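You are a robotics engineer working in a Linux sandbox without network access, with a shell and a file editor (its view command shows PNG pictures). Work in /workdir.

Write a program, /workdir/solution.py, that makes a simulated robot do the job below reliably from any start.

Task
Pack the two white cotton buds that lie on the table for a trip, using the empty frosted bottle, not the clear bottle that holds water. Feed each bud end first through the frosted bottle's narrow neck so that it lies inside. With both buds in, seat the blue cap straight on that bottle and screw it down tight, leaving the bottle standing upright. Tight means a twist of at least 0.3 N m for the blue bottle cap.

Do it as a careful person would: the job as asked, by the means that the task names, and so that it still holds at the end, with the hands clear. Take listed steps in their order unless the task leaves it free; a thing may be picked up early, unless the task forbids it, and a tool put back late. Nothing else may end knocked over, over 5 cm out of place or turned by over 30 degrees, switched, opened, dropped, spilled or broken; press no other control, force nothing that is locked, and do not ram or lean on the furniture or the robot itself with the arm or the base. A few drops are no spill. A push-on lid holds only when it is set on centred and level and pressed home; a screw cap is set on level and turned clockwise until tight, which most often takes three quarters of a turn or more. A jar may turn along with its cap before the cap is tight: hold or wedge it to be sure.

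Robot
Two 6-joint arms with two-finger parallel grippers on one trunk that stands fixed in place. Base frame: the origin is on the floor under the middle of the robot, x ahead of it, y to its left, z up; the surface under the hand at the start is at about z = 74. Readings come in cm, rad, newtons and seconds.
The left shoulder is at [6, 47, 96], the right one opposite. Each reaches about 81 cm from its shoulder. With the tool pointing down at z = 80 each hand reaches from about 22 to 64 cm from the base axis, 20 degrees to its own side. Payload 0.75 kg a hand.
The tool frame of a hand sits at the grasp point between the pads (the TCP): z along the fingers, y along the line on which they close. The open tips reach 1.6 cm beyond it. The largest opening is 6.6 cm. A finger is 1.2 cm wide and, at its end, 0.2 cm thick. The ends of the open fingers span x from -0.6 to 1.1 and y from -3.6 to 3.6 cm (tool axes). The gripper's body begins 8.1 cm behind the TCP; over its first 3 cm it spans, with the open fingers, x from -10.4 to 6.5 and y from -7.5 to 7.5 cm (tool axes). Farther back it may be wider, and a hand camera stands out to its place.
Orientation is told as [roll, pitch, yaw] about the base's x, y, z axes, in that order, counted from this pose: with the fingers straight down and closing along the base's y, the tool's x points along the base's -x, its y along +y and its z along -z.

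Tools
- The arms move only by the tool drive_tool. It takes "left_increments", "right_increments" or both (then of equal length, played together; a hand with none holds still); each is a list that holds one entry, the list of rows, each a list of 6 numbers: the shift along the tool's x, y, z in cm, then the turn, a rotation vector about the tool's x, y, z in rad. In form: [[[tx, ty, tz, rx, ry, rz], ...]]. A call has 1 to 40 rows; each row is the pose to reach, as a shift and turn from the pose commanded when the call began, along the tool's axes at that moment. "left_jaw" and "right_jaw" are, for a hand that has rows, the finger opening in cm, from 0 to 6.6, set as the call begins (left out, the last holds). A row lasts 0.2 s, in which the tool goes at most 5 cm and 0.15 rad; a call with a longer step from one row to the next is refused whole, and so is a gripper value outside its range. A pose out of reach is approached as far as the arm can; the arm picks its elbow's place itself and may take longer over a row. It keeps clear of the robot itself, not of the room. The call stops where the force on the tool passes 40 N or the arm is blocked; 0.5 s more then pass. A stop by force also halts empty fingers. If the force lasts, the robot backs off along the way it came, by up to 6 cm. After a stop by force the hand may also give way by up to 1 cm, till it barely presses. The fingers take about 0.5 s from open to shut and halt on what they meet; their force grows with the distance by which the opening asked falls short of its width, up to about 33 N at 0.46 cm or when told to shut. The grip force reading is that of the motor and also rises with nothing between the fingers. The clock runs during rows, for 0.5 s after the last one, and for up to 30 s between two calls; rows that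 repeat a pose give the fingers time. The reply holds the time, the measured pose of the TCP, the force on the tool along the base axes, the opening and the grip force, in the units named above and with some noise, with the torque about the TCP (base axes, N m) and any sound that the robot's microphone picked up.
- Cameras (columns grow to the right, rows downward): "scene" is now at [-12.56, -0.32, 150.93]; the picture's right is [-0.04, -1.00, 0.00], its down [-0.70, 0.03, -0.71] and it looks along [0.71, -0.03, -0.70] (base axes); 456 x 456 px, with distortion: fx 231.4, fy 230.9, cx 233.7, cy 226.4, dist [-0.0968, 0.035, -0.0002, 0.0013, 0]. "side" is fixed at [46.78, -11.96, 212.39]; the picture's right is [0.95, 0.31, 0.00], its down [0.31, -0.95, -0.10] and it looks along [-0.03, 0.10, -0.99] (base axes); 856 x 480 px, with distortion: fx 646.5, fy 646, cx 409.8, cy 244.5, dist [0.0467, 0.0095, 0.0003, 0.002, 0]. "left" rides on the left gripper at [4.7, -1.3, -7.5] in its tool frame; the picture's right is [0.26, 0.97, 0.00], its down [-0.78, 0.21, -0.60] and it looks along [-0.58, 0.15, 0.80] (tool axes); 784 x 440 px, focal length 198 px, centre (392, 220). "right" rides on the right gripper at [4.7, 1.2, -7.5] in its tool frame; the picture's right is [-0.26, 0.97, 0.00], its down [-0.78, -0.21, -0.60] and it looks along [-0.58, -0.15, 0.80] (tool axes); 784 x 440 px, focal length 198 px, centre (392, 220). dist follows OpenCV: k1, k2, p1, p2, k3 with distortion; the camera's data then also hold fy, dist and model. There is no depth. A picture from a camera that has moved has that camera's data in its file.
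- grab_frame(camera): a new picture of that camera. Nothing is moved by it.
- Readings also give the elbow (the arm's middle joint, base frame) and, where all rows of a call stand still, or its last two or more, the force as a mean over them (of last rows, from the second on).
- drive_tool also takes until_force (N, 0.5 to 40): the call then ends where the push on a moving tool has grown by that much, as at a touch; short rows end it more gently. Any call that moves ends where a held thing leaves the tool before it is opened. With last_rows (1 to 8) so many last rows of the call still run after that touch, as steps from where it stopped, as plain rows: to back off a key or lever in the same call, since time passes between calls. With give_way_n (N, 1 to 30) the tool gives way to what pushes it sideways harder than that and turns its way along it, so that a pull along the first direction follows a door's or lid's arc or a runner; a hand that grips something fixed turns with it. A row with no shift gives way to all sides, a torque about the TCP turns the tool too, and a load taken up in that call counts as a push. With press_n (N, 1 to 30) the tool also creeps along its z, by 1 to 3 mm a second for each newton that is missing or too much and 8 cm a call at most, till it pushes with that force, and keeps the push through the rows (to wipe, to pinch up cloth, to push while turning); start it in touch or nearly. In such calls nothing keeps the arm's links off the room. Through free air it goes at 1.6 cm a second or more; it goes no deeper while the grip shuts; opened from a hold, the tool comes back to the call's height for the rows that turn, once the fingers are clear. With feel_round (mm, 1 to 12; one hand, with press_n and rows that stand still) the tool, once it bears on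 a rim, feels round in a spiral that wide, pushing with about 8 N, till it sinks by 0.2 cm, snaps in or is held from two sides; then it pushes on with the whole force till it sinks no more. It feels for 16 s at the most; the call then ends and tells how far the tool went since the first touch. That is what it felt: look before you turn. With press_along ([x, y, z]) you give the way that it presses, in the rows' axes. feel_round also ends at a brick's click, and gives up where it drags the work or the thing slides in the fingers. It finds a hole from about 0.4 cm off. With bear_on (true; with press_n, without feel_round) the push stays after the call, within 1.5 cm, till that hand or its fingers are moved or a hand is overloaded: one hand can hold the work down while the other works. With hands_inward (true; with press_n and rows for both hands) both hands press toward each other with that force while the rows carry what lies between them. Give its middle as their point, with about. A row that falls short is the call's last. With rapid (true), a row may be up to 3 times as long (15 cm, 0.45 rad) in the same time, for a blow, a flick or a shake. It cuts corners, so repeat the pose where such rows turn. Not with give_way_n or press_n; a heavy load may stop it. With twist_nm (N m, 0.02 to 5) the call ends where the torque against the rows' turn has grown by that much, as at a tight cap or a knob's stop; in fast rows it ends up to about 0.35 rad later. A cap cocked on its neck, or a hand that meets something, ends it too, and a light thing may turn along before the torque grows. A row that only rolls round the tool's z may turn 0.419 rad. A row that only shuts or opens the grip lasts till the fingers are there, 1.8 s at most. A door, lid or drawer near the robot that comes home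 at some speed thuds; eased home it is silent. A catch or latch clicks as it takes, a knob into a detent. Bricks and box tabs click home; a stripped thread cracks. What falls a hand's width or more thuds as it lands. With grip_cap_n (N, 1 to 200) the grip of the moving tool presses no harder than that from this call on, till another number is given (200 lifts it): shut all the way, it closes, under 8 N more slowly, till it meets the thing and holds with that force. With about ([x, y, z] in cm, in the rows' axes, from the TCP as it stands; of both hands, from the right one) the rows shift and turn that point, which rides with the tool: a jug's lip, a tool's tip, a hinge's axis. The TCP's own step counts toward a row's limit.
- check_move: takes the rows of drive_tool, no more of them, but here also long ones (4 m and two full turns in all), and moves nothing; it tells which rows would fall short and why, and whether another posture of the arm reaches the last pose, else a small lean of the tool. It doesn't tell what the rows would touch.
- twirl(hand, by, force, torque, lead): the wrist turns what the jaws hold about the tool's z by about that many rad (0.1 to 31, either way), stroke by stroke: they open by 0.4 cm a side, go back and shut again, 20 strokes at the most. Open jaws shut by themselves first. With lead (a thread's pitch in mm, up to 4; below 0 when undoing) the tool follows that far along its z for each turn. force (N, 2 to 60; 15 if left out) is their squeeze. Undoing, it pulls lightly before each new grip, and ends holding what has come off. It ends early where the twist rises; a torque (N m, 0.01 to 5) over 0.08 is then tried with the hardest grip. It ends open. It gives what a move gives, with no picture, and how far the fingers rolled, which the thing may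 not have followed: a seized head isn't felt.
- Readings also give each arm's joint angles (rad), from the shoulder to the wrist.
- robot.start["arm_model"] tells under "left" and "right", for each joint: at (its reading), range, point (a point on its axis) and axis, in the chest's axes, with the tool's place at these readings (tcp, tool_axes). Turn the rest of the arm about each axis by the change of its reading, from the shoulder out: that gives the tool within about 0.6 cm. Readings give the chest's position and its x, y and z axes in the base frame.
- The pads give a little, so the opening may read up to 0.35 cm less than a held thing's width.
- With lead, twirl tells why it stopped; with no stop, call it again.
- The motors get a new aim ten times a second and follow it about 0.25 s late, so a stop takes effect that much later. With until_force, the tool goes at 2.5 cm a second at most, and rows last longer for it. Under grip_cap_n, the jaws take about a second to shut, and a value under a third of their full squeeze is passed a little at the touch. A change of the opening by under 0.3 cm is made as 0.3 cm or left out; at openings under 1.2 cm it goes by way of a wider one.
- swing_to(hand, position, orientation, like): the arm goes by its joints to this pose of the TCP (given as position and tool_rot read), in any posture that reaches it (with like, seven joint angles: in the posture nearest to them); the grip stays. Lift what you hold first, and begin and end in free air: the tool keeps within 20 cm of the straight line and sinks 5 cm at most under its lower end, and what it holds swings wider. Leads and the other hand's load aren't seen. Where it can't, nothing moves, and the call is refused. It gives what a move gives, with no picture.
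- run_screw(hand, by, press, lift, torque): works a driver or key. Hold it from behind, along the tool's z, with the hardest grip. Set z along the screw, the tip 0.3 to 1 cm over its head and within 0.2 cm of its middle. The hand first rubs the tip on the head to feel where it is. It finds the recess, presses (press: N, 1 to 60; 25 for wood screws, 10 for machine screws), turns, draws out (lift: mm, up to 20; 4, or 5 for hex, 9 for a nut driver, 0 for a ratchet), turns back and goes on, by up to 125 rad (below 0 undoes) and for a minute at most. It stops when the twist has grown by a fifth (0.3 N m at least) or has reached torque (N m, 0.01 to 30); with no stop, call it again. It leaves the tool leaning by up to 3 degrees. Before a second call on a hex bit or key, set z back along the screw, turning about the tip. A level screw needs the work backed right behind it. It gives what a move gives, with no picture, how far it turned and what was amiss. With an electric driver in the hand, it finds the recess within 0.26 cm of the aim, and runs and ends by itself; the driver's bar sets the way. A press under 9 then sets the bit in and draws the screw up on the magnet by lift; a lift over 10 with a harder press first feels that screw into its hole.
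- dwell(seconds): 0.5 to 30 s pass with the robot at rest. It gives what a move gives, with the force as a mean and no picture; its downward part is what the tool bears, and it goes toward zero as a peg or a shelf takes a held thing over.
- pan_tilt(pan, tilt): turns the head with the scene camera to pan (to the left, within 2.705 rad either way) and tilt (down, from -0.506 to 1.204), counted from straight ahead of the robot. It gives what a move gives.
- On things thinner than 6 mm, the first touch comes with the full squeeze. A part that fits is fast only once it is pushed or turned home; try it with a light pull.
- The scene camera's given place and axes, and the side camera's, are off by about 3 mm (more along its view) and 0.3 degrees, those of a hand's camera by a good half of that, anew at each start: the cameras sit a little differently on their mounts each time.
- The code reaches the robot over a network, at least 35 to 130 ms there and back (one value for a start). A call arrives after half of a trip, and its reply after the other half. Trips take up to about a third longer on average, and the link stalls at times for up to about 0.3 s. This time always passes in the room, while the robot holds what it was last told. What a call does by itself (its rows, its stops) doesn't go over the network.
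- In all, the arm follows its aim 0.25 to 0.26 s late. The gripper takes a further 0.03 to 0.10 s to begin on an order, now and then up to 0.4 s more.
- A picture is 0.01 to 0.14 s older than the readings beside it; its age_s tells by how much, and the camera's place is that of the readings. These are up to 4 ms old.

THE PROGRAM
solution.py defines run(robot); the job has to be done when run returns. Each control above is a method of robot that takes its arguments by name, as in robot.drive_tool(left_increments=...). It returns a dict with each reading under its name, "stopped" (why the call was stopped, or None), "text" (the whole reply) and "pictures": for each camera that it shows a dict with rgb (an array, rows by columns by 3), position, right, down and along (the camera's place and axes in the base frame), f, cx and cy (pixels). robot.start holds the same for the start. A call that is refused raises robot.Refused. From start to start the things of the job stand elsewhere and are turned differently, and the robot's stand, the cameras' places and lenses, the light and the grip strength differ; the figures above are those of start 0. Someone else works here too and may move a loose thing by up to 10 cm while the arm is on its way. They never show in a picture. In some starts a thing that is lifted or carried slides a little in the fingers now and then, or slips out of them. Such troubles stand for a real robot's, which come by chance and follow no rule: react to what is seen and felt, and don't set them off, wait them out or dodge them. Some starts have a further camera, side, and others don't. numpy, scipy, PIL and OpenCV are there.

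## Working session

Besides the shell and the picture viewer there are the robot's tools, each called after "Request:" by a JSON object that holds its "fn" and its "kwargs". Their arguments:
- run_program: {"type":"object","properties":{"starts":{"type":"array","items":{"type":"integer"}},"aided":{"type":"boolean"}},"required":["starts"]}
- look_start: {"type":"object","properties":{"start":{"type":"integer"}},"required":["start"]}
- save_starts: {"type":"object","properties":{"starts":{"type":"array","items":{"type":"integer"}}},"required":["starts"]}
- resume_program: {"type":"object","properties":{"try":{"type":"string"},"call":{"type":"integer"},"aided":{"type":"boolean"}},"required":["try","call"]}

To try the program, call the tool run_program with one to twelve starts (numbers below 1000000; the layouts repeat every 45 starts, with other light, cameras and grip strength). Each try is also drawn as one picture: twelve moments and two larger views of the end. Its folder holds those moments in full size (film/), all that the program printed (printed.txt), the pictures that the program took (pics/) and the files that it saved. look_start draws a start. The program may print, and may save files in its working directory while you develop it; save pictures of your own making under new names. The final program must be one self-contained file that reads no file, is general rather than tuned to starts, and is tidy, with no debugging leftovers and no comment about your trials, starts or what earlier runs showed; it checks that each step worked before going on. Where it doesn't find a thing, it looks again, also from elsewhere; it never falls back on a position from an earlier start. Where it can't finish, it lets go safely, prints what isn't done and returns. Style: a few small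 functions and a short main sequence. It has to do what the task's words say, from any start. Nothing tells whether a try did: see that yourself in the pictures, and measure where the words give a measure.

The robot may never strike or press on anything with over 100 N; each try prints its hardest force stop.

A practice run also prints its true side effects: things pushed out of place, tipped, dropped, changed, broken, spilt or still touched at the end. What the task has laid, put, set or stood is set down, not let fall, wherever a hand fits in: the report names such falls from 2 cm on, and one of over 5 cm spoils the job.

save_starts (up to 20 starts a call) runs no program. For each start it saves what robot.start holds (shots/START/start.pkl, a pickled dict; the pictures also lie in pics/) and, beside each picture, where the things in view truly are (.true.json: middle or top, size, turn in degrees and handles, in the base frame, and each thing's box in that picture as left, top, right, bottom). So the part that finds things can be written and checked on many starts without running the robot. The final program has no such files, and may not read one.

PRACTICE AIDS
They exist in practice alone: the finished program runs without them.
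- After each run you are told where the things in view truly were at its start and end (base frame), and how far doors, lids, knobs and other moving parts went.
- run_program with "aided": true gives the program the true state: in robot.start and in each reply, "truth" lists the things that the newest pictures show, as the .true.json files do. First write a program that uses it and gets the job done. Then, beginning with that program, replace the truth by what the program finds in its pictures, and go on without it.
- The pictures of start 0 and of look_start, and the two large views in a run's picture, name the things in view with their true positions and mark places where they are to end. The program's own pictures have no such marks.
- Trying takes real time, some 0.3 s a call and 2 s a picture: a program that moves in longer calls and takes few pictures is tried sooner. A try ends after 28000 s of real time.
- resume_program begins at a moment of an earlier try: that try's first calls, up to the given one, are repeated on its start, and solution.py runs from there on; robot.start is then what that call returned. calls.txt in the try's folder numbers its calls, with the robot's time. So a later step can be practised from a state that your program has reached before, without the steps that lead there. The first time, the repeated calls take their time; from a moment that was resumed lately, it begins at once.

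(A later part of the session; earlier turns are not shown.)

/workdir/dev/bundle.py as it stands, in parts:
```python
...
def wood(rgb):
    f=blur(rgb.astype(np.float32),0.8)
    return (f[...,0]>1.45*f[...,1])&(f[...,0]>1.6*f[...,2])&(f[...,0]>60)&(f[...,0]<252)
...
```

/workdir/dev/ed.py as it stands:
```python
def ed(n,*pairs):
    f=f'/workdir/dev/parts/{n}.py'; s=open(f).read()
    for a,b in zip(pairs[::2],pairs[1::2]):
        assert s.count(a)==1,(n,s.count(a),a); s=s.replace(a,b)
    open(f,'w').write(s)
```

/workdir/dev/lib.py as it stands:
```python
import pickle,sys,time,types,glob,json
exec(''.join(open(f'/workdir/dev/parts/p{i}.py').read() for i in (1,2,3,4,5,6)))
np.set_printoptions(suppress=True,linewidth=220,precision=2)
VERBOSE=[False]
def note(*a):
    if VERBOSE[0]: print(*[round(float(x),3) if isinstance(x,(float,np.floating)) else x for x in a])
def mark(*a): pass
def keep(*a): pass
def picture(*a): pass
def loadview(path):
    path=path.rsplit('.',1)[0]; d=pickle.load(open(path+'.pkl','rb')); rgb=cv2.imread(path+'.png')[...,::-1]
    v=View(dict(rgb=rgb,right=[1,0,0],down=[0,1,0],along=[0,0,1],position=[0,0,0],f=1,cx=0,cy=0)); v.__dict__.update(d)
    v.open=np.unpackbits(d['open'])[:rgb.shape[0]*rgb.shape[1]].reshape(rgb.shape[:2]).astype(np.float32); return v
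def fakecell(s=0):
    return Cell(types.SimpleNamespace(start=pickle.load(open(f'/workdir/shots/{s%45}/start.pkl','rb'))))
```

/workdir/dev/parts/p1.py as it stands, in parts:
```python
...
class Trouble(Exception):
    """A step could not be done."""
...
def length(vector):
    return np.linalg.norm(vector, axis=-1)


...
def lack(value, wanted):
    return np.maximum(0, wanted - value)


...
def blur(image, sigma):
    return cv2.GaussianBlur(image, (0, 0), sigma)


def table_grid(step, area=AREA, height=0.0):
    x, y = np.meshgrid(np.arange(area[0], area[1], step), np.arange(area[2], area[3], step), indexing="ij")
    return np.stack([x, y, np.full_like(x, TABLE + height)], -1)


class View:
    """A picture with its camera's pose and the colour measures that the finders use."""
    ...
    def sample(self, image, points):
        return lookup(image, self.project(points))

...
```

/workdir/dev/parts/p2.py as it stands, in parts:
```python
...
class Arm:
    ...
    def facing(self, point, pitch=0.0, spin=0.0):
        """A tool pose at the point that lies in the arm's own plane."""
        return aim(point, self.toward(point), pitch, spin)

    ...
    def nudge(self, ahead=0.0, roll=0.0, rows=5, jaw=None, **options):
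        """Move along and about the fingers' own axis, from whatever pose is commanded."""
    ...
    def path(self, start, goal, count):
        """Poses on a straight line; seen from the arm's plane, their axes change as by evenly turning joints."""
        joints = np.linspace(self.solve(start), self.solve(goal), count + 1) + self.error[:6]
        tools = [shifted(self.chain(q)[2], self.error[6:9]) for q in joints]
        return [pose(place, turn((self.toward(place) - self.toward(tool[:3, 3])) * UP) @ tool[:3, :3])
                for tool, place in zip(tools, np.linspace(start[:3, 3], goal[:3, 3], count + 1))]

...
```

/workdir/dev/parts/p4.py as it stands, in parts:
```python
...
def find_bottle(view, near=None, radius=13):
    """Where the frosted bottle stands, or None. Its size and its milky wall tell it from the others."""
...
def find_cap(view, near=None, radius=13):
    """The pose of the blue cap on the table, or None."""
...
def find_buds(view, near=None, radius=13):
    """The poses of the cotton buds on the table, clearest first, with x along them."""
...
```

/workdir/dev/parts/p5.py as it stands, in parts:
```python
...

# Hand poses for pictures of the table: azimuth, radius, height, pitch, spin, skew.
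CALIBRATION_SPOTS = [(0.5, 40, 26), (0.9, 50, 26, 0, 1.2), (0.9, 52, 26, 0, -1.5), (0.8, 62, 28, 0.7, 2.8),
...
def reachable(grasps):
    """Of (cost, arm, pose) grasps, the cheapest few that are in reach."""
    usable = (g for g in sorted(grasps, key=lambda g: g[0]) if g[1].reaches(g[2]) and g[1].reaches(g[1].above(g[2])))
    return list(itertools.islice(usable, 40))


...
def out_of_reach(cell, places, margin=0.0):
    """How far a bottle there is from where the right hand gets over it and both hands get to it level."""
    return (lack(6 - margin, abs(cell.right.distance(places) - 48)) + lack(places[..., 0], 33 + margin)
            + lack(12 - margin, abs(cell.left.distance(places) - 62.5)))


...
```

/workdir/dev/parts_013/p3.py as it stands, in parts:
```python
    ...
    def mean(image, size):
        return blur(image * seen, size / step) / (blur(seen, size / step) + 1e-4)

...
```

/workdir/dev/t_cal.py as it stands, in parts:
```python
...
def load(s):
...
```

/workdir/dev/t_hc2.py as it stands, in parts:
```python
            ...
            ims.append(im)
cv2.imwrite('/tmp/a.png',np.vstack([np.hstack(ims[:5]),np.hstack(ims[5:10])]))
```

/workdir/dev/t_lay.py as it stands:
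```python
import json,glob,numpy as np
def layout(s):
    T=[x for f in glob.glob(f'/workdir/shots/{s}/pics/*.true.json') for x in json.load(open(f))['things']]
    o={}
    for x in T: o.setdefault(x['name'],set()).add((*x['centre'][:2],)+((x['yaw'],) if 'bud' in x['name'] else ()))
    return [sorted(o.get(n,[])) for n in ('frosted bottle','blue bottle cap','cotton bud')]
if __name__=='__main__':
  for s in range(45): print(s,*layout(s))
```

Request:
{"fn": "save_starts", "kwargs": {"starts": [1020,1021,1022,1023,1024,1025,1026,1027,1028,1029,1030,1031,1032,1033,1034,1035,1036,1037,1038,1039]}}

```text
shots/1020: start.pkl, pics/000_scene.true.json, pics/000_right.true.json, pics/000_left.true.json, pics/000_side.true.json
shots/1021: start.pkl, pics/000_scene.true.json, pics/000_right.true.json, pics/000_left.true.json, pics/000_side.true.json
shots/1022: start.pkl, pics/000_scene.true.json, pics/000_right.true.json, pics/000_left.true.json, pics/000_side.true.json
shots/1023: start.pkl, pics/000_scene.true.json, pics/000_right.true.json, pics/000_left.true.json, pics/000_side.true.json
shots/1024: start.pkl, pics/000_scene.true.json, pics/000_right.true.json, pics/000_left.true.json, pics/000_side.true.json
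shots/1025: start.pkl, pics/000_scene.true.json, pics/000_right.true.json, pics/000_left.true.json, pics/000_side.true.json
shots/1026: start.pkl, pics/000_scene.true.json, pics/000_right.true.json, pics/000_left.true.json, pics/000_side.true.json
shots/1027: start.pkl, pics/000_scene.true.json, pics/000_right.true.json, pics/000_left.true.json, pics/000_side.true.json
shots/1028: start.pkl, pics/000_scene.true.json, pics/000_right.true.json, pics/000_left.true.json, pics/000_side.true.json
shots/1029: start.pkl, pics/000_scene.true.json, pics/000_right.true.json, pics/000_left.true.json, pics/000_side.true.json
shots/1030: start.pkl, pics/000_scene.true.json, pics/000_right.true.json, pics/000_left.true.json, pics/000_side.true.json
shots/1031: start.pkl, pics/000_scene.true.json, pics/000_right.true.json, pics/000_left.true.json, pics/000_side.true.json
shots/1032: start.pkl, pics/000_scene.true.json, pics/000_right.true.json, pics/000_left.true.json, pics/000_side.true.json
shots/1033: start.pkl, pics/000_scene.true.json, pics/000_right.true.json, pics/000_left.true.json, pics/000_side.true.json
shots/1034: start.pkl, pics/000_scene.true.json, pics/000_right.true.json, pics/000_left.true.json, pics/000_side.true.json
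shots/1035: start.pkl, pics/000_scene.true.json, pics/000_right.true.json, pics/000_left.true.json, pics/000_side.true.json
shots/1036: start.pkl, pics/000_scene.true.json, pics/000_right.true.json, pics/000_left.true.json, pics/000_side.true.json
shots/1037: start.pkl, pics/000_scene.true.json, pics/000_right.true.json, pics/000_left.true.json, pics/000_side.true.json
shots/1038: start.pkl, pics/000_scene.true.json, pics/000_right.true.json, pics/000_left.true.json, pics/000_side.true.json
shots/1039: start.pkl, pics/000_scene.true.json, pics/000_right.true.json, pics/000_left.true.json, pics/000_side.true.json
```

Request:
{"fn": "save_starts", "kwargs": {"starts": [1040,1041,1042,1043,1044,1045,1046,1047,1048,1049,1050,1051,1052,1053,1054,1055,1056,1057,1058,1059]}}

```text
shots/1040: start.pkl, pics/000_scene.true.json, pics/000_right.true.json, pics/000_left.true.json, pics/000_side.true.json
shots/1041: start.pkl, pics/000_scene.true.json, pics/000_right.true.json, pics/000_left.true.json, pics/000_side.true.json
shots/1042: start.pkl, pics/000_scene.true.json, pics/000_right.true.json, pics/000_left.true.json, pics/000_side.true.json
shots/1043: start.pkl, pics/000_scene.true.json, pics/000_right.true.json, pics/000_left.true.json, pics/000_side.true.json
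shots/1044: start.pkl, pics/000_scene.true.json, pics/000_right.true.json, pics/000_left.true.json, pics/000_side.true.json
shots/1045: start.pkl, pics/000_scene.true.json, pics/000_right.true.json, pics/000_left.true.json, pics/000_side.true.json
shots/1046: start.pkl, pics/000_scene.true.json, pics/000_right.true.json, pics/000_left.true.json, pics/000_side.true.json
shots/1047: start.pkl, pics/000_scene.true.json, pics/000_right.true.json, pics/000_left.true.json, pics/000_side.true.json
shots/1048: start.pkl, pics/000_scene.true.json, pics/000_right.true.json, pics/000_left.true.json, pics/000_side.true.json
shots/1049: start.pkl, pics/000_scene.true.json, pics/000_right.true.json, pics/000_left.true.json, pics/000_side.true.json
shots/1050: start.pkl, pics/000_scene.true.json, pics/000_right.true.json, pics/000_left.true.json, pics/000_side.true.json
shots/1051: start.pkl, pics/000_scene.true.json, pics/000_right.true.json, pics/000_left.true.json, pics/000_side.true.json
shots/1052: start.pkl, pics/000_scene.true.json, pics/000_right.true.json, pics/000_left.true.json, pics/000_side.true.json
shots/1053: start.pkl, pics/000_scene.true.json, pics/000_right.true.json, pics/000_left.true.json, pics/000_side.true.json
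shots/1054: start.pkl, pics/000_scene.true.json, pics/000_right.true.json, pics/000_left.true.json, pics/000_side.true.json
shots/1055: start.pkl, pics/000_scene.true.json, pics/000_right.true.json, pics/000_left.true.json, pics/000_side.true.json
shots/1056: start.pkl, pics/000_scene.true.json, pics/000_right.true.json, pics/000_left.true.json, pics/000_side.true.json
shots/1057: start.pkl, pics/000_scene.true.json, pics/000_right.true.json, pics/000_left.true.json, pics/000_side.true.json
shots/1058: start.pkl, pics/000_scene.true.json, pics/000_right.true.json, pics/000_left.true.json, pics/000_side.true.json
shots/1059: start.pkl, pics/000_scene.true.json, pics/000_right.true.json, pics/000_left.true.json, pics/000_side.true.json
```

Request:
{"fn": "save_starts", "kwargs": {"starts": [1060,1061,1062,1063,1064,1065,1066,1067,1068,1069,1070,1071,1072,1073,1074,1075,1076,1077,1078,1079]}}

```text
shots/1060: start.pkl, pics/000_scene.true.json, pics/000_right.true.json, pics/000_left.true.json, pics/000_side.true.json
shots/1061: start.pkl, pics/000_scene.true.json, pics/000_right.true.json, pics/000_left.true.json, pics/000_side.true.json
shots/1062: start.pkl, pics/000_scene.true.json, pics/000_right.true.json, pics/000_left.true.json, pics/000_side.true.json
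shots/1063: start.pkl, pics/000_scene.true.json, pics/000_right.true.json, pics/000_left.true.json, pics/000_side.true.json
shots/1064: start.pkl, pics/000_scene.true.json, pics/000_right.true.json, pics/000_left.true.json, pics/000_side.true.json
shots/1065: start.pkl, pics/000_scene.true.json, pics/000_right.true.json, pics/000_left.true.json, pics/000_side.true.json
shots/1066: start.pkl, pics/000_scene.true.json, pics/000_right.true.json, pics/000_left.true.json, pics/000_side.true.json
shots/1067: start.pkl, pics/000_scene.true.json, pics/000_right.true.json, pics/000_left.true.json, pics/000_side.true.json
shots/1068: start.pkl, pics/000_scene.true.json, pics/000_right.true.json, pics/000_left.true.json, pics/000_side.true.json
shots/1069: start.pkl, pics/000_scene.true.json, pics/000_right.true.json, pics/000_left.true.json, pics/000_side.true.json
shots/1070: start.pkl, pics/000_scene.true.json, pics/000_right.true.json, pics/000_left.true.json, pics/000_side.true.json
shots/1071: start.pkl, pics/000_scene.true.json, pics/000_right.true.json, pics/000_left.true.json, pics/000_side.true.json
shots/1072: start.pkl, pics/000_scene.true.json, pics/000_right.true.json, pics/000_left.true.json, pics/000_side.true.json
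shots/1073: start.pkl, pics/000_scene.true.json, pics/000_right.true.json, pics/000_left.true.json, pics/000_side.true.json
shots/1074: start.pkl, pics/000_scene.true.json, pics/000_right.true.json, pics/000_left.true.json, pics/000_side.true.json
shots/1075: start.pkl, pics/000_scene.true.json, pics/000_right.true.json, pics/000_left.true.json, pics/000_side.true.json
shots/1076: start.pkl, pics/000_scene.true.json, pics/000_right.true.json, pics/000_left.true.json, pics/000_side.true.json
shots/1077: start.pkl, pics/000_scene.true.json, pics/000_right.true.json, pics/000_left.true.json, pics/000_side.true.json
shots/1078: start.pkl, pics/000_scene.true.json, pics/000_right.true.json, pics/000_left.true.json, pics/000_side.true.json
shots/1079: start.pkl, pics/000_scene.true.json, pics/000_right.true.json, pics/000_left.true.json, pics/000_side.true.json
```

```bash
cd /workdir/dev; cat > t_cast.py <<'E'
from lib import *
import os
R=[]
for d in sorted(glob.glob('/workdir/shots/*')):
    s=pickle.load(open(d+'/start.pkl','rb'))
    for cam in ('scene','left','right'):
        v=View(s['pictures'][cam]); G=table_grid(1.0,(24,66,-36,40)).reshape(-1,3)
        seen=v.sample(v.open,G)>.99
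        c=np.array([np.median(v.sample(np.ascontiguousarray(v.rgb[...,i]).astype(np.float32),G)[seen]) for i in range(3)])
        R.append((os.path.basename(d),cam,c,v.wood.mean(),v.rgb))
A=np.array([r[2] for r in R]); q=A[:,1:]/A[:,:1]
P=[0,1,5,25,50,75,95,99,100]
print(len(R)); print(np.percentile(A[:,0],P)); print(np.percentile(q[:,0],P)); print(np.percentile(q[:,1],P))
odd=np.abs(np.log(np.c_[q,A[:,0]])-np.log([.42,.23,143]))/[.06,.15,.25]
o=np.argsort(-odd.max(1))[:12]
ims=[]
for i in o:
    print(R[i][0],R[i][1],R[i][2],q[i],round(R[i][3],2))
    im=cv2.resize(np.ascontiguousarray(R[i][4][...,::-1]),(392,220)); cv2.putText(im,R[i][0]+R[i][1],(5,15),0,.5,(0,255,0),1); ims.append(im)
cv2.imwrite('/tmp/a.png',np.vstack([np.hstack(ims[i:i+3]) for i in range(0,12,3)]))
E
OMP_NUM_THREADS=1 python t_cast.py
```

```text
375
[ 84.95  95.06 104.72 126.18 139.39 155.34 181.09 209.37 254.11]
[0.36 0.36 0.38 0.39 0.41 0.42 0.45 0.49 0.53]
[0.16 0.17 0.18 0.2  0.22 0.23 0.27 0.29 0.33]
35 left [136.58  72.17  44.87] [0.53 0.33] 0.22
1070 left [110.01  55.8   34.33] [0.51 0.31] 0.22
1025 left [146.96  73.16  45.25] [0.5  0.31] 0.22
24 left [254.11 125.81  66.31] [0.5  0.26] 0.23
33 right [133.82  48.09  20.82] [0.36 0.16] 0.37
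1069 right [103.38  37.16  16.36] [0.36 0.16] 0.34
1044 left [186.85  67.18  33.89] [0.36 0.18] 0.42
1077 left [131.94  48.44  20.97] [0.37 0.16] 0.27
1061 left [160.42  58.24  27.73] [0.36 0.17] 0.32
20 right [117.85  56.97  34.91] [0.48 0.3 ] 0.3
14 right [130.42  47.69  22.49] [0.37 0.17] 0.33
1038 right [104.67  38.44  17.75] [0.37 0.17] 0.3
```

View /tmp/a.png

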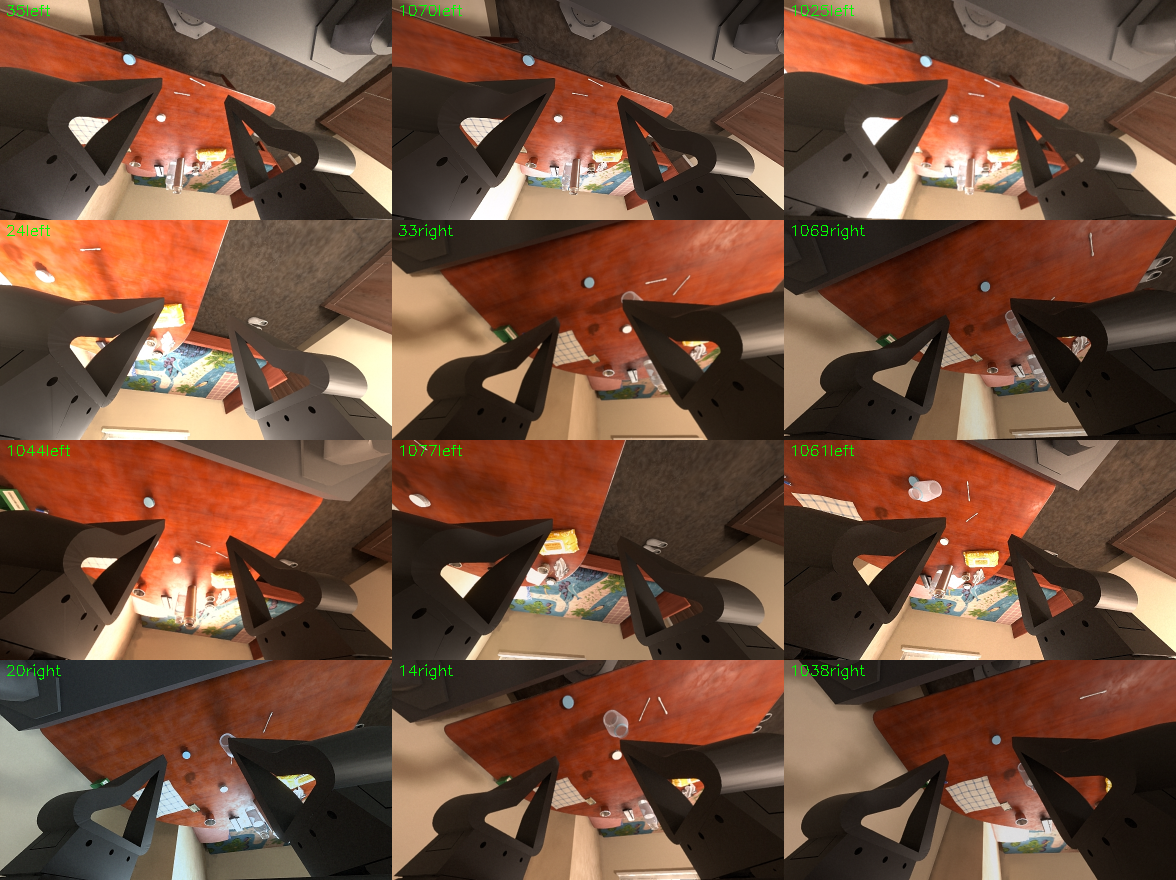

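```bash
cd /workdir/dev; python - <<'E'
import json
for t in json.load(open('/workdir/shots/1061/pics/000_scene.true.json'))['things'] if isinstance(json.load(open('/workdir/shots/1061/pics/000_scene.true.json')),dict) else json.load(open('/workdir/shots/1061/pics/000_scene.true.json')):
    print({k:v for k,v in t.items() if k!='box'})
E
cat ed.py; cat lg; cat lc; cat t_end.py; cat t_plan.py
```

```text
{'name': 'cotton bud', 'centre': [31.4, 24.1, 74.2], 'size': [7.4, 0.5, 0.5], 'yaw': -159.0, 'tilt': 0, 'foot_top_z': [74.0, 74.4]}
{'name': 'frosted bottle', 'centre': [35.0, 10.2, 82.1], 'size': [6.0, 6.0, 16.3], 'yaw': -22.0, 'tilt': 0, 'foot_top_z': [74.0, 90.3]}
{'name': 'cotton bud', 'centre': [41.6, 28.4, 74.2], 'size': [7.4, 0.5, 0.5], 'yaw': 144.0, 'tilt': 0, 'foot_top_z': [74.0, 74.4]}
{'name': 'blue bottle cap', 'centre': [35.0, 2.2, 74.8], 'size': [3.6, 3.6, 1.6], 'yaw': 180.0, 'tilt': 0, 'foot_top_z': [74.0, 75.6]}
def ed(n,*pairs):
    f=f'/workdir/dev/parts/{n}.py'; s=open(f).read()
    for a,b in zip(pairs[::2],pairs[1::2]):
        assert s.count(a)==1,(n,s.count(a),a); s=s.replace(a,b)
    open(f,'w').write(s)
#!/bin/bash
# lg RUN [grep-pattern]
sed -n '/STEP pack_bud/,$p' /workdir/runs/$1/log.txt | sed -e 's/  */ /g' -e 's/, 74.2\]/]/g' -e 's/; the commanded pose.*//' | grep -E "${2:-.}" | cut -c1-${3:-170}
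#!/bin/bash
# lc RUN [pattern] [width]: the cap step's log
sed -n '/STEP close_bottle/,$p' /workdir/runs/$1/log.txt | sed -e 's/  */ /g' -e 's/bud \[[^]]*\]\( t[0-9]*\)\?//g' -e 's/; the commanded pose[^]]*//' -e 's/  */ /g' | grep -E "${2:-.}" | cut -c1-${3:-200}
import sys,glob,re
for r in sorted(glob.glob('/workdir/runs/'+sys.argv[1])):
    L=open(r+'/log.txt').read().split('\n')
    caps=[re.search(r' cap (\[[^]]*\]( t\d+)? y\S+)',l) for l in L]; caps=[c.group(1) for c in caps if c]
    f=lambda k:[l.split(k)[1].strip() for l in L if k in l]
    print(r.split('_')[-1],caps[-1:] ,'| on',f('cap on?')[-1:],'| strokes',[s.split('[')[0] for s in f(' stroke ')],'| down',[s.split()[0] for s in f(' down ')],'| held',f('held cap'))
from lib import *
from t_lay import layout
cell=fakecell()
for s in range(45):
    B,C,U=layout(s); cell.bottle=np.array([*B[0],74.]); t=time.time(); out=[]
    for u in U:
        bud=pose([*u[:2],74.23],turn(np.radians(u[2])*UP)); G=bud_grasps(cell,bud)
        b=cell.bottle; cell.bottle=np.array([0,0,74.]); g=best_grasp(cell,G); cell.bottle=b
        if g is None or g[1][2,2]>-.999:
            out.append(None if g is None else '%s lean%.2f skew%.2f q2 %.2f'%(g[0].name[0],np.arccos(-g[1][2,2]),np.arcsin(abs(g[1][:3,1]@bud[:3,0])),g[0].solve(g[1])[2]))
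    for c in C:
        g=cap_grasps(cell,pose([*c,74.]))
        if not g or g[0][2][2,2]>-.999: out.append(('cap',len(g)))
    if out: print(s,out,round(time.time()-t,1))
```

```bash
cd /workdir/dev; cp -r parts parts_016; cat > /tmp/e.py <<'E'
from ed import ed
ed('p1','''        red, green, blue = np.moveaxis(self.rgb.astype(np.float32), -1, 0)
        soft_red, soft_green, soft_blue = (blur(c, 0.8) for c in (red, green, blue))
        wood = (soft_red > 1.45 * soft_green) & (soft_red > 1.6 * soft_blue) & (soft_red > 45)
        level = np.median(red[wood]) if wood.any() else 140.0
        self.wood = wood.astype(np.float32)
''','''        colours = self.rgb.astype(np.float32)
        wood = wooden(colours)
        typical = np.median(colours[wood], 0) + 1 if wood.any() else WOOD
        colours *= np.maximum(1, WOOD / WOOD[0] * typical[0] / typical)     # takes out a red cast
        (red, green, blue), level = np.moveaxis(colours, -1, 0), typical[0]
        self.wood = wooden(colours).astype(np.float32)
''','''class View:
''','''def wooden(colours):
    red, green, blue = np.moveaxis(blur(colours, 0.8), -1, 0)
    return (red > 1.45 * green) & (red > 1.6 * blue) & (red > 45)


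class View:
''','''STAND = (17.5''','''WOOD = np.float32([140, 55, 28])        # the table's colour in a warm light
STAND = (17.5''')
ed('p2','''    def swing(self, goal):''','''    def back_off(self, far):
        """Draw the hand back along its fingers, into free air."""
        self.nudge(ahead=-far, rows=8)
        self.swing(self.pose)

    def swing(self, goal):''')
ed('p5','''    arm.nudge(ahead=-6.5, rows=8)
    if not -0.6''','''    arm.back_off(6.5)
    if not -0.6''','''        arm.nudge(ahead=-6.5, rows=8)
    raise Trouble("the cap did not go''','''        arm.back_off(6.5)
    raise Trouble("the cap did not go''',
'''    """The right hand's grasps from straight above or, where it has none, leaning ones to fetch the cap with."""''',
'''    """The right hand's grasps from straight above and, as a second choice, leaning ones to fetch the cap with."""''',
'''[(10 * lean, arm, arm.facing(place + 1.1''','''[(6 + 10 * lean, arm, arm.facing(place + 1.1''',
'''    return reachable(upright) or reachable(leaning)''','''    return reachable(upright + leaning)''',
'''        return (100 * out_of_reach(cell, places, 1.0) + 0.05 * length(places - cell.bottle)
                + 3 * lack''','''        far = length(places - cell.bottle)
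        return (100 * out_of_reach(cell, places, 1.0) + 0.05 * far + 3 * lack(far, 4)
                + 3 * lack''',
'''"""Get the cap into the right hand, level; one that lies too far for that is brought nearer first."""''',
'''"""Get the cap into the right hand, level; one that lies badly for that is brought nearer first."""''')
E
PYTHONPATH=. python /tmp/e.py; cat t_dry.py | head -60; cat t_lay.py
```

```text
from lib import *
from t_lay import layout
def fake(cell):
    L=cell.link; L.readings=dict(L.readings); L.worst=np.zeros(4)
    def put(arm,q):
        T=arm.chain(q)[2]; L.readings.update({arm.name+'_joint angles':np.insert(q,2,0),arm.name+'_position':T[:3,3],arm.name+'_tool_rot':Rotation.from_matrix(T[:3,:3]@DOWN).as_euler('xyz')})
    def drive(arm,rows,jaw=None,**o):
        Q=[arm.aimed]+rows; P=[arm.chain(q)[2] for q in Q]
        g=np.max([gap(a,b) for a,b in zip(P,P[1:])],0); lim=max((JOINT_LOW-Q).max(),(Q-JOINT_HIGH).max())
        L.worst=np.maximum(L.worst,[*g,abs(np.diff(Q,axis=0)).max(),lim]); arm.aimed=rows[-1]; put(arm,rows[-1]-arm.slack(rows[-1])[0])
    def swing(arm,goal):
        q=arm.solve(goal); put(arm,q); arm.aimed=q+arm.slack(q)[0]; arm.adrift=False
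    Arm.drive,Arm.swing=drive,swing
rng=np.random.default_rng(0)
for s in range(45):
    c=fakecell(s); fake(c); b=c.bottle=np.array([*layout(s)[0][0],74.]); arm=c.right if 38<c.right.distance(b)<75 else c.left
    arm.error[:6]=np.radians([1,.5,.4,3,3,3.5])*rng.normal(size=6)*.7
    arm.swing(arm.polar(0,28,38)); arm.travel(side_grip(arm,b,6.5)); arm.line(side_grip(arm,b),.7); arm.line(shifted(side_grip(arm,b),1.6*UP),.5)
    for p in ([45,-15,74.],[34.5,-2,74.],b): arm.line(shifted(side_grip(arm,np.array(p)),1.6*UP),1.2)
    e=gap(arm.pose,shifted(side_grip(arm,b),1.6*UP)); arm.line(arm.pose@pose([0,0,-6.5]),1); arm.park(); w=c.link.worst
    if w[0]>4.9 or w[1]>.135 or w[2]>.22 or w[3]>.05 or e[0]>.3: print(s,b[:2],arm.name,w,np.array(e))
import json,glob,numpy as np
def layout(s):
    T=[x for f in glob.glob(f'/workdir/shots/{s}/pics/*.true.json') for x in json.load(open(f))['things']]
    o={}
    for x in T: o.setdefault(x['name'],set()).add((*x['centre'][:2],)+((x['yaw'],) if 'bud' in x['name'] else ()))
    return [sorted(o.get(n,[])) for n in ('frosted bottle','blue bottle cap','cotton bud')]
if __name__=='__main__':
  for s in range(45): print(s,*layout(s))
```

```bash
cd /workdir/dev; cat > t_bal.py <<'E'
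from lib import *
import lib
def res(v):
    out={}
    for t in v.truth or []:
        c=np.array(t['centre']); 
        if t['name']=='frosted bottle' and not t.get('tilt') and c[2]<82.3:
            p=find_bottle(v,np.r_[c[:2],74],5); out['B']=None if p is None else round(length(p[:2]-c[:2]),2)
        if t['name']=='blue bottle cap' and c[2]<75:
            p=find_cap(v,np.r_[c[:2],74],5); out['C']=None if p is None else round(length(p[:2,3]-c[:2]),2)
        if t['name']=='cotton bud' and c[2]<74.4:
            p=[round(length(b[:2,3]-c[:2]),2) for b in find_buds(v,np.r_[c[:2],74],4)]; out['u%d'%c[0]]=min(p,default=None)
    return out
W=lib.WOOD.copy(); n=0; gain=loss=0
for r in sys.argv[1:]:
    for f in sorted(glob.glob('/workdir/runs/'+r+'/v/*.pkl'))[13:45]:
        lib.WOOD[:]=[140,1,1]; a=loadview(f); lib.WOOD[:]=W; b=loadview(f)
        if np.allclose(a.pale,b.pale): continue
        a,b=res(a),res(b); n+=len(a)
        for k in a:
            if (a[k] is None)!=(b[k] is None) or (a[k] is not None and abs(a[k]-b[k])>.15): print(r,f[-13:-4],k,a[k],b[k])
print(n)
E
(OMP_NUM_THREADS=1 timeout 550 python t_bal.py 016_start93 016_start95 016_start103 > /tmp/o1 2>&1 &  OMP_NUM_THREADS=1 timeout 550 python t_bal.py 012_start85 011_start36 011_start1 011_start25 > /tmp/o2 2>&1; wait); cat /tmp/o1 /tmp/o2
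```

```text
016_start93 /038_left B None 0.73
27
15
```

```bash
cd /workdir/dev; python build.py; cat build.py; python -c "import ast;ast.parse(open('/workdir/solution.py').read())"
```

```text
1451 lines
import sys
s=''.join(open(f'/workdir/dev/parts/p{i}.py').read() for i in (1,2,3,4,5,6))
if 'final' in sys.argv: s=''.join(l for l in s.splitlines(True) if '# DBG' not in l)
else: s+=open('/workdir/dev/parts/dbg.py').read()
compile(s,'solution.py','exec'); open('/workdir/solution.py','w').write(s); print(len(s.splitlines()),'lines')
```

Request:
{"fn": "run_program", "kwargs": {"starts": [118,90,95,93,103,29,30,31,32,34,35,37], "aided": true}}

```text
start 118: the program ran to its end; ended at 440 s after 259 calls; force stops 0; side effects: none; picture: runs/021_start118/film.png
truly, at the start (base frame, cm): cotton bud middle [44.3, -6.0, 74.2], turned 89.0 degrees; frosted bottle middle [37.2, -10.9, 82.1], turned -138.0 degrees; cotton bud middle [27.0, 1.2, 74.2], turned -170.0 degrees; blue bottle cap middle [35.0, -30.4, 74.8], turned 180.0 degrees; battery middle [50.5, -51.0, 74.5], turned 90.0 degrees; battery middle [53.0, -51.0, 74.5], turned -100.0 degrees
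truly, at the end (base frame, cm): cotton bud middle [36.9, -10.2, 77.2], turned 142.0 degrees; frosted bottle middle [37.0, -10.1, 82.1], turned -125.0 degrees; cotton bud middle [35.8, -10.1, 77.8], turned -50.0 degrees; battery middle [50.5, -51.0, 74.5], turned 90.0 degrees; used battery box middle [48.0, -60.5, 76.2], turned 180.0 degrees; battery middle [53.0, -51.0, 74.5], turned -100.0 degrees; blue bottle cap middle [37.0, -10.1, 89.9], turned 83.0 degrees
truly, parts that move: wipe pack lid turns from 0 (shut) to 150 (open) degrees: -0 at the start, -0 to -0 on the way, -0 at the end
the right arm fell short: stopped in row 5 (right hand): the held thing left the tool
Both buds are in the bottle and the cap is tight.

start 90: the program ran to its end; ended at 636 s after 366 calls; force stops 0; side effects: none; picture: runs/021_start90/film.png
truly, at the start (base frame, cm): cotton bud middle [48.7, -3.8, 74.2], turned 92.0 degrees; frosted bottle middle [62.5, -16.5, 82.1], turned -78.0 degrees; cotton bud middle [53.5, 16.1, 74.2], turned 40.0 degrees; blue bottle cap middle [50.8, -18.0, 74.8], turned -180.0 degrees
truly, at the end (base frame, cm): cotton bud middle [62.4, -16.7, 77.1], turned 136.0 degrees; frosted bottle middle [62.3, -16.8, 82.1], turned -74.0 degrees; cotton bud middle [62.6, -17.6, 77.7], turned 104.0 degrees; battery middle [50.5, -56.0, 74.5], turned 90.0 degrees; battery middle [53.0, -56.0, 74.5], turned -100.0 degrees; used battery box middle [48.0, -65.5, 76.2], turned -180.0 degrees
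truly, parts that move: wipe pack lid turns from 0 (shut) to 150 (open) degrees: -0 at the start, -0 to -0 on the way, -0 at the end
the fingers did not shut on the bud
the fingers did not shut on the bud
Both buds are in the bottle and the cap is tight.

start 95: the program ran to its end; ended at 516 s after 284 calls; force stops 0; side effects: none; picture: runs/021_start95/film.png
truly, at the start (base frame, cm): cotton bud middle [49.2, 19.2, 74.2], turned 78.0 degrees; frosted bottle middle [52.8, 1.4, 82.1], turned -171.0 degrees; cotton bud middle [48.8, 28.3, 74.2], turned 142.0 degrees; blue bottle cap middle [35.0, -3.4, 74.8], turned 180.0 degrees
truly, at the end (base frame, cm): cotton bud middle [52.2, 1.5, 77.4], turned 105.0 degrees; frosted bottle middle [52.6, 1.2, 82.1], turned 175.0 degrees; cotton bud middle [53.2, 1.0, 77.2], turned -110.0 degrees; battery middle [50.5, -51.0, 74.5], turned 90.0 degrees; used battery box middle [48.0, -60.5, 76.2], turned 180.0 degrees; battery middle [53.0, -51.0, 74.5], turned -100.0 degrees
truly, parts that move: wipe pack lid turns from 0 (shut) to 150 (open) degrees: -0 at the start, -0 to -0 on the way, -0 at the end
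the fingers did not shut on the bud
Both buds are in the bottle and the cap is tight.

start 93: the program ran to its end; ended at 476 s after 295 calls; force stops 0; side effects: none; picture: runs/021_start93/film.png
truly, at the start (base frame, cm): cotton bud middle [45.0, -4.3, 74.2], turned 40.0 degrees; frosted bottle middle [55.9, -2.8, 82.1], turned 80.0 degrees; cotton bud middle [31.8, 18.3, 74.2], turned 93.0 degrees; blue bottle cap middle [40.0, -14.3, 74.8], turned -180.0 degrees
truly, at the end (base frame, cm): cotton bud middle [47.7, -13.2, 77.2], turned -33.0 degrees; frosted bottle middle [47.5, -13.5, 82.1], turned 79.0 degrees; cotton bud middle [46.4, -14.1, 77.9], turned 26.0 degrees; used battery box middle [53.0, -55.5, 76.2], turned -180.0 degrees; battery middle [55.5, -46.0, 74.5], turned 90.0 degrees; battery middle [58.0, -46.0, 74.5], turned -100.0 degrees
truly, parts that move: wipe pack lid turns from 0 (shut) to 150 (open) degrees: -0 at the start, -0 to -0 on the way, -0 at the end
the cap has been moved
the cap has been moved
the cap has been moved
the cap has been moved
the cap has been moved
the thing to pick is not where it was seen
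the cap has been moved
Not done: screwing the cap on

start 103: the program ran to its end; ended at 522 s after 317 calls; force stops 0; side effects: none; picture: runs/021_start103/film.png
truly, at the start (base frame, cm): cotton bud middle [39.4, 7.9, 74.2], turned 148.0 degrees; frosted bottle middle [50.5, -4.8, 82.1], turned -130.0 degrees; cotton bud middle [31.8, 29.5, 74.2], turned -37.0 degrees; blue bottle cap middle [40.0, -9.0, 74.8], turned 180.0 degrees
truly, at the end (base frame, cm): cotton bud middle [49.9, -12.9, 78.0], turned -151.0 degrees; frosted bottle middle [48.4, -13.3, 82.1], turned -132.0 degrees; cotton bud middle [47.3, -12.8, 77.9], turned 163.0 degrees; blue bottle cap middle [48.4, -13.3, 89.9], turned 31.0 degrees; battery middle [55.5, -56.0, 74.5], turned 90.0 degrees; used battery box middle [53.0, -65.5, 76.2], turned 180.0 degrees
truly, parts that move: wipe pack lid turns from 0 (shut) to 150 (open) degrees: -0 at the start, -0 to -0 on the way, -0 at the end
the fingers did not shut on the bud
Both buds are in the bottle and the cap is tight.

start 29: the program ran to its end; ended at 472 s after 285 calls; force stops 0; side effects: none; picture: runs/021_start29/film.png
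truly, at the start (base frame, cm): cotton bud middle [29.7, 6.1, 74.2], turned -33.0 degrees; frosted bottle middle [44.7, 1.6, 82.1], turned 112.0 degrees; cotton bud middle [44.7, 20.2, 74.2], turned 150.0 degrees; blue bottle cap middle [40.0, -7.8, 74.8], turned 180.0 degrees
truly, at the end (base frame, cm): cotton bud middle [46.5, -14.0, 77.9], turned -129.0 degrees; frosted bottle middle [47.1, -13.0, 82.1], turned 114.0 degrees; cotton bud middle [47.1, -13.0, 77.1], turned 84.0 degrees; blue bottle cap middle [47.1, -13.0, 89.9], turned 43.0 degrees; used battery box middle [53.0, -60.5, 76.2], turned 180.0 degrees; battery middle [55.5, -51.0, 74.5], turned 90.0 degrees; battery middle [58.0, -51.0, 74.5], turned -100.0 degrees
truly, parts that move: wipe pack lid turns from 0 (shut) to 150 (open) degrees: -0 at the start, -0 to -0 on the way, -0 at the end
Both buds are in the bottle and the cap is tight.

start 30: the program ran to its end; ended at 536 s after 316 calls; force stops 0; side effects: none; picture: runs/021_start30/film.png
truly, at the start (base frame, cm): cotton bud middle [32.5, 18.4, 74.2], turned 127.0 degrees; frosted bottle middle [50.9, 2.4, 82.1], turned -169.0 degrees; cotton bud middle [45.0, 35.7, 74.2], turned -14.0 degrees; blue bottle cap middle [35.0, -3.3, 74.8], turned 180.0 degrees
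truly, at the end (base frame, cm): cotton bud middle [50.2, 2.8, 77.2], turned -109.0 degrees; frosted bottle middle [50.7, 2.6, 82.1], turned -154.0 degrees; cotton bud middle [50.1, 2.2, 77.3], turned 124.0 degrees; battery middle [50.5, -56.0, 74.5], turned 90.0 degrees; battery middle [53.0, -56.0, 74.5], turned -100.0 degrees; used battery box middle [48.0, -65.5, 76.2], turned 180.0 degrees
truly, parts that move: wipe pack lid turns from 0 (shut) to 150 (open) degrees: -0 at the start, -0 to -0 on the way, -0 at the end
the fingers did not shut on the bud
Both buds are in the bottle and the cap is tight.

start 31: the program ran to its end; ended at 515 s after 303 calls; force stops 0; side effects: none; picture: runs/021_start31/film.png
truly, at the start (base frame, cm): cotton bud middle [35.0, -0.1, 74.2], turned 124.0 degrees; frosted bottle middle [48.1, 8.2, 82.1], turned -152.0 degrees; cotton bud middle [42.9, 28.5, 74.2], turned 28.0 degrees; blue bottle cap middle [31.1, -13.0, 74.8], turned -180.0 degrees; white bottle cap middle [56.1, 2.0, 74.8], turned -180.0 degrees
truly, at the end (base frame, cm): cotton bud middle [48.7, 8.9, 77.9], turned -11.0 degrees; frosted bottle middle [47.6, 8.6, 82.1], turned -117.0 degrees; cotton bud middle [46.9, 8.9, 77.7], turned 154.0 degrees
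truly, parts that move: wipe pack lid turns from 0 (shut) to 150 (open) degrees: -0 at the start, -0 to -0 on the way, -0 at the end
the bud is not seen in the fingers
Both buds are in the bottle and the cap is tight.

start 32: the program ran to its end; ended at 550 s after 310 calls; force stops 0; side effects: none; picture: runs/021_start32/film.png
truly, at the start (base frame, cm): cotton bud middle [30.8, 22.3, 74.2], turned 77.0 degrees; frosted bottle middle [43.7, 2.5, 82.1], turned 59.0 degrees; cotton bud middle [40.9, 33.0, 74.2], turned -93.0 degrees; blue bottle cap middle [35.0, -2.6, 74.8], turned -180.0 degrees; white bottle cap middle [60.0, 12.4, 74.8], turned -180.0 degrees
truly, at the end (base frame, cm): cotton bud middle [42.7, 1.4, 78.0], turned 42.0 degrees; frosted bottle middle [43.5, 2.6, 82.1], turned 82.0 degrees; cotton bud middle [44.2, 3.7, 77.9], turned 69.0 degrees; used battery box middle [48.0, -55.5, 76.2], turned -180.0 degrees; battery middle [50.5, -46.0, 74.5], turned 90.0 degrees; battery middle [53.0, -46.0, 74.5], turned -100.0 degrees
truly, parts that move: wipe pack lid turns from 0 (shut) to 150 (open) degrees: -0 at the start, -0 to -0 on the way, -0 at the end
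the bottle is not seen where it stood
Both buds are in the bottle and the cap is tight.

start 34: the program ran to its end; ended at 519 s after 307 calls; force stops 0; side effects: none; picture: runs/021_start34/film.png
truly, at the start (base frame, cm): cotton bud middle [50.4, 24.0, 74.2], turned -47.0 degrees; frosted bottle middle [51.8, 8.0, 82.1], turned -171.0 degrees; cotton bud middle [32.8, 35.4, 74.2], turned 24.0 degrees; wipe pack lid middle [64.5, 41.5, 79.0], turned to -0.0 degrees (shut 0.0, open 150.0); wet wipe pack middle [64.5, 41.5, 76.6], turned 112.0 degrees
truly, at the end (base frame, cm): cotton bud middle [51.6, 7.8, 77.2], turned -17.0 degrees; frosted bottle middle [51.7, 8.1, 82.1], turned -173.0 degrees; cotton bud middle [52.1, 9.5, 78.0], turned 52.0 degrees; used battery box middle [48.0, -60.5, 76.2], turned -180.0 degrees; battery middle [50.5, -51.0, 74.5], turned 90.0 degrees; battery middle [53.0, -51.0, 74.5], turned -100.0 degrees
truly, parts that move: wipe pack lid turns from 0 (shut) to 150 (open) degrees: -0 at the start, -0 to -0 on the way, -0 at the end
Both buds are in the bottle and the cap is tight.

start 35: the program ran to its end; ended at 366 s after 223 calls; force stops 0; side effects: none; picture: runs/021_start35/film.png
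truly, at the start (base frame, cm): cotton bud middle [44.2, 9.3, 74.2], turned 97.0 degrees; frosted bottle middle [48.1, -13.3, 82.1], turned 125.0 degrees; cotton bud middle [36.6, 14.3, 74.2], turned 82.0 degrees; blue bottle cap middle [36.4, -13.0, 74.8], turned -180.0 degrees
truly, at the end (base frame, cm): cotton bud middle [49.0, -13.9, 78.0], turned 141.0 degrees; frosted bottle middle [48.0, -12.8, 82.1], turned 135.0 degrees; cotton bud middle [46.6, -12.4, 78.0], turned -15.0 degrees; blue bottle cap middle [48.0, -12.8, 89.9], turned -48.0 degrees
Both buds are in the bottle and the cap is tight.

start 37: the program ran to its end; ended at 442 s after 257 calls; force stops 0; side effects: none; picture: runs/021_start37/film.png
truly, at the start (base frame, cm): cotton bud middle [42.9, 5.4, 74.2], turned -32.0 degrees; frosted bottle middle [47.7, -3.8, 82.1], turned 27.0 degrees; cotton bud middle [29.7, 16.7, 74.2], turned 43.0 degrees; blue bottle cap middle [44.1, -16.7, 74.8], turned -135.0 degrees; white bottle cap middle [51.2, 11.6, 74.8], turned -135.0 degrees
truly, at the end (base frame, cm): cotton bud middle [34.1, -6.6, 77.1], turned -147.0 degrees; frosted bottle middle [34.1, -6.6, 82.1], turned 63.0 degrees; cotton bud middle [35.2, -7.0, 77.9], turned 149.0 degrees; wipe pack lid middle [37.5, 53.8, 79.0], turned to -0.0 degrees (shut 0.0, open 150.0); wet wipe pack middle [37.4, 53.7, 76.6], turned 157.0 degrees; steel flask middle [63.0, 52.9, 84.6], turned 105.0 degrees
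truly, parts that move: wipe pack lid turns from 0 (shut) to 150 (open) degrees: -0 at the start, -0 to -0 on the way, -0 at the end
Both buds are in the bottle and the cap is tight.
```

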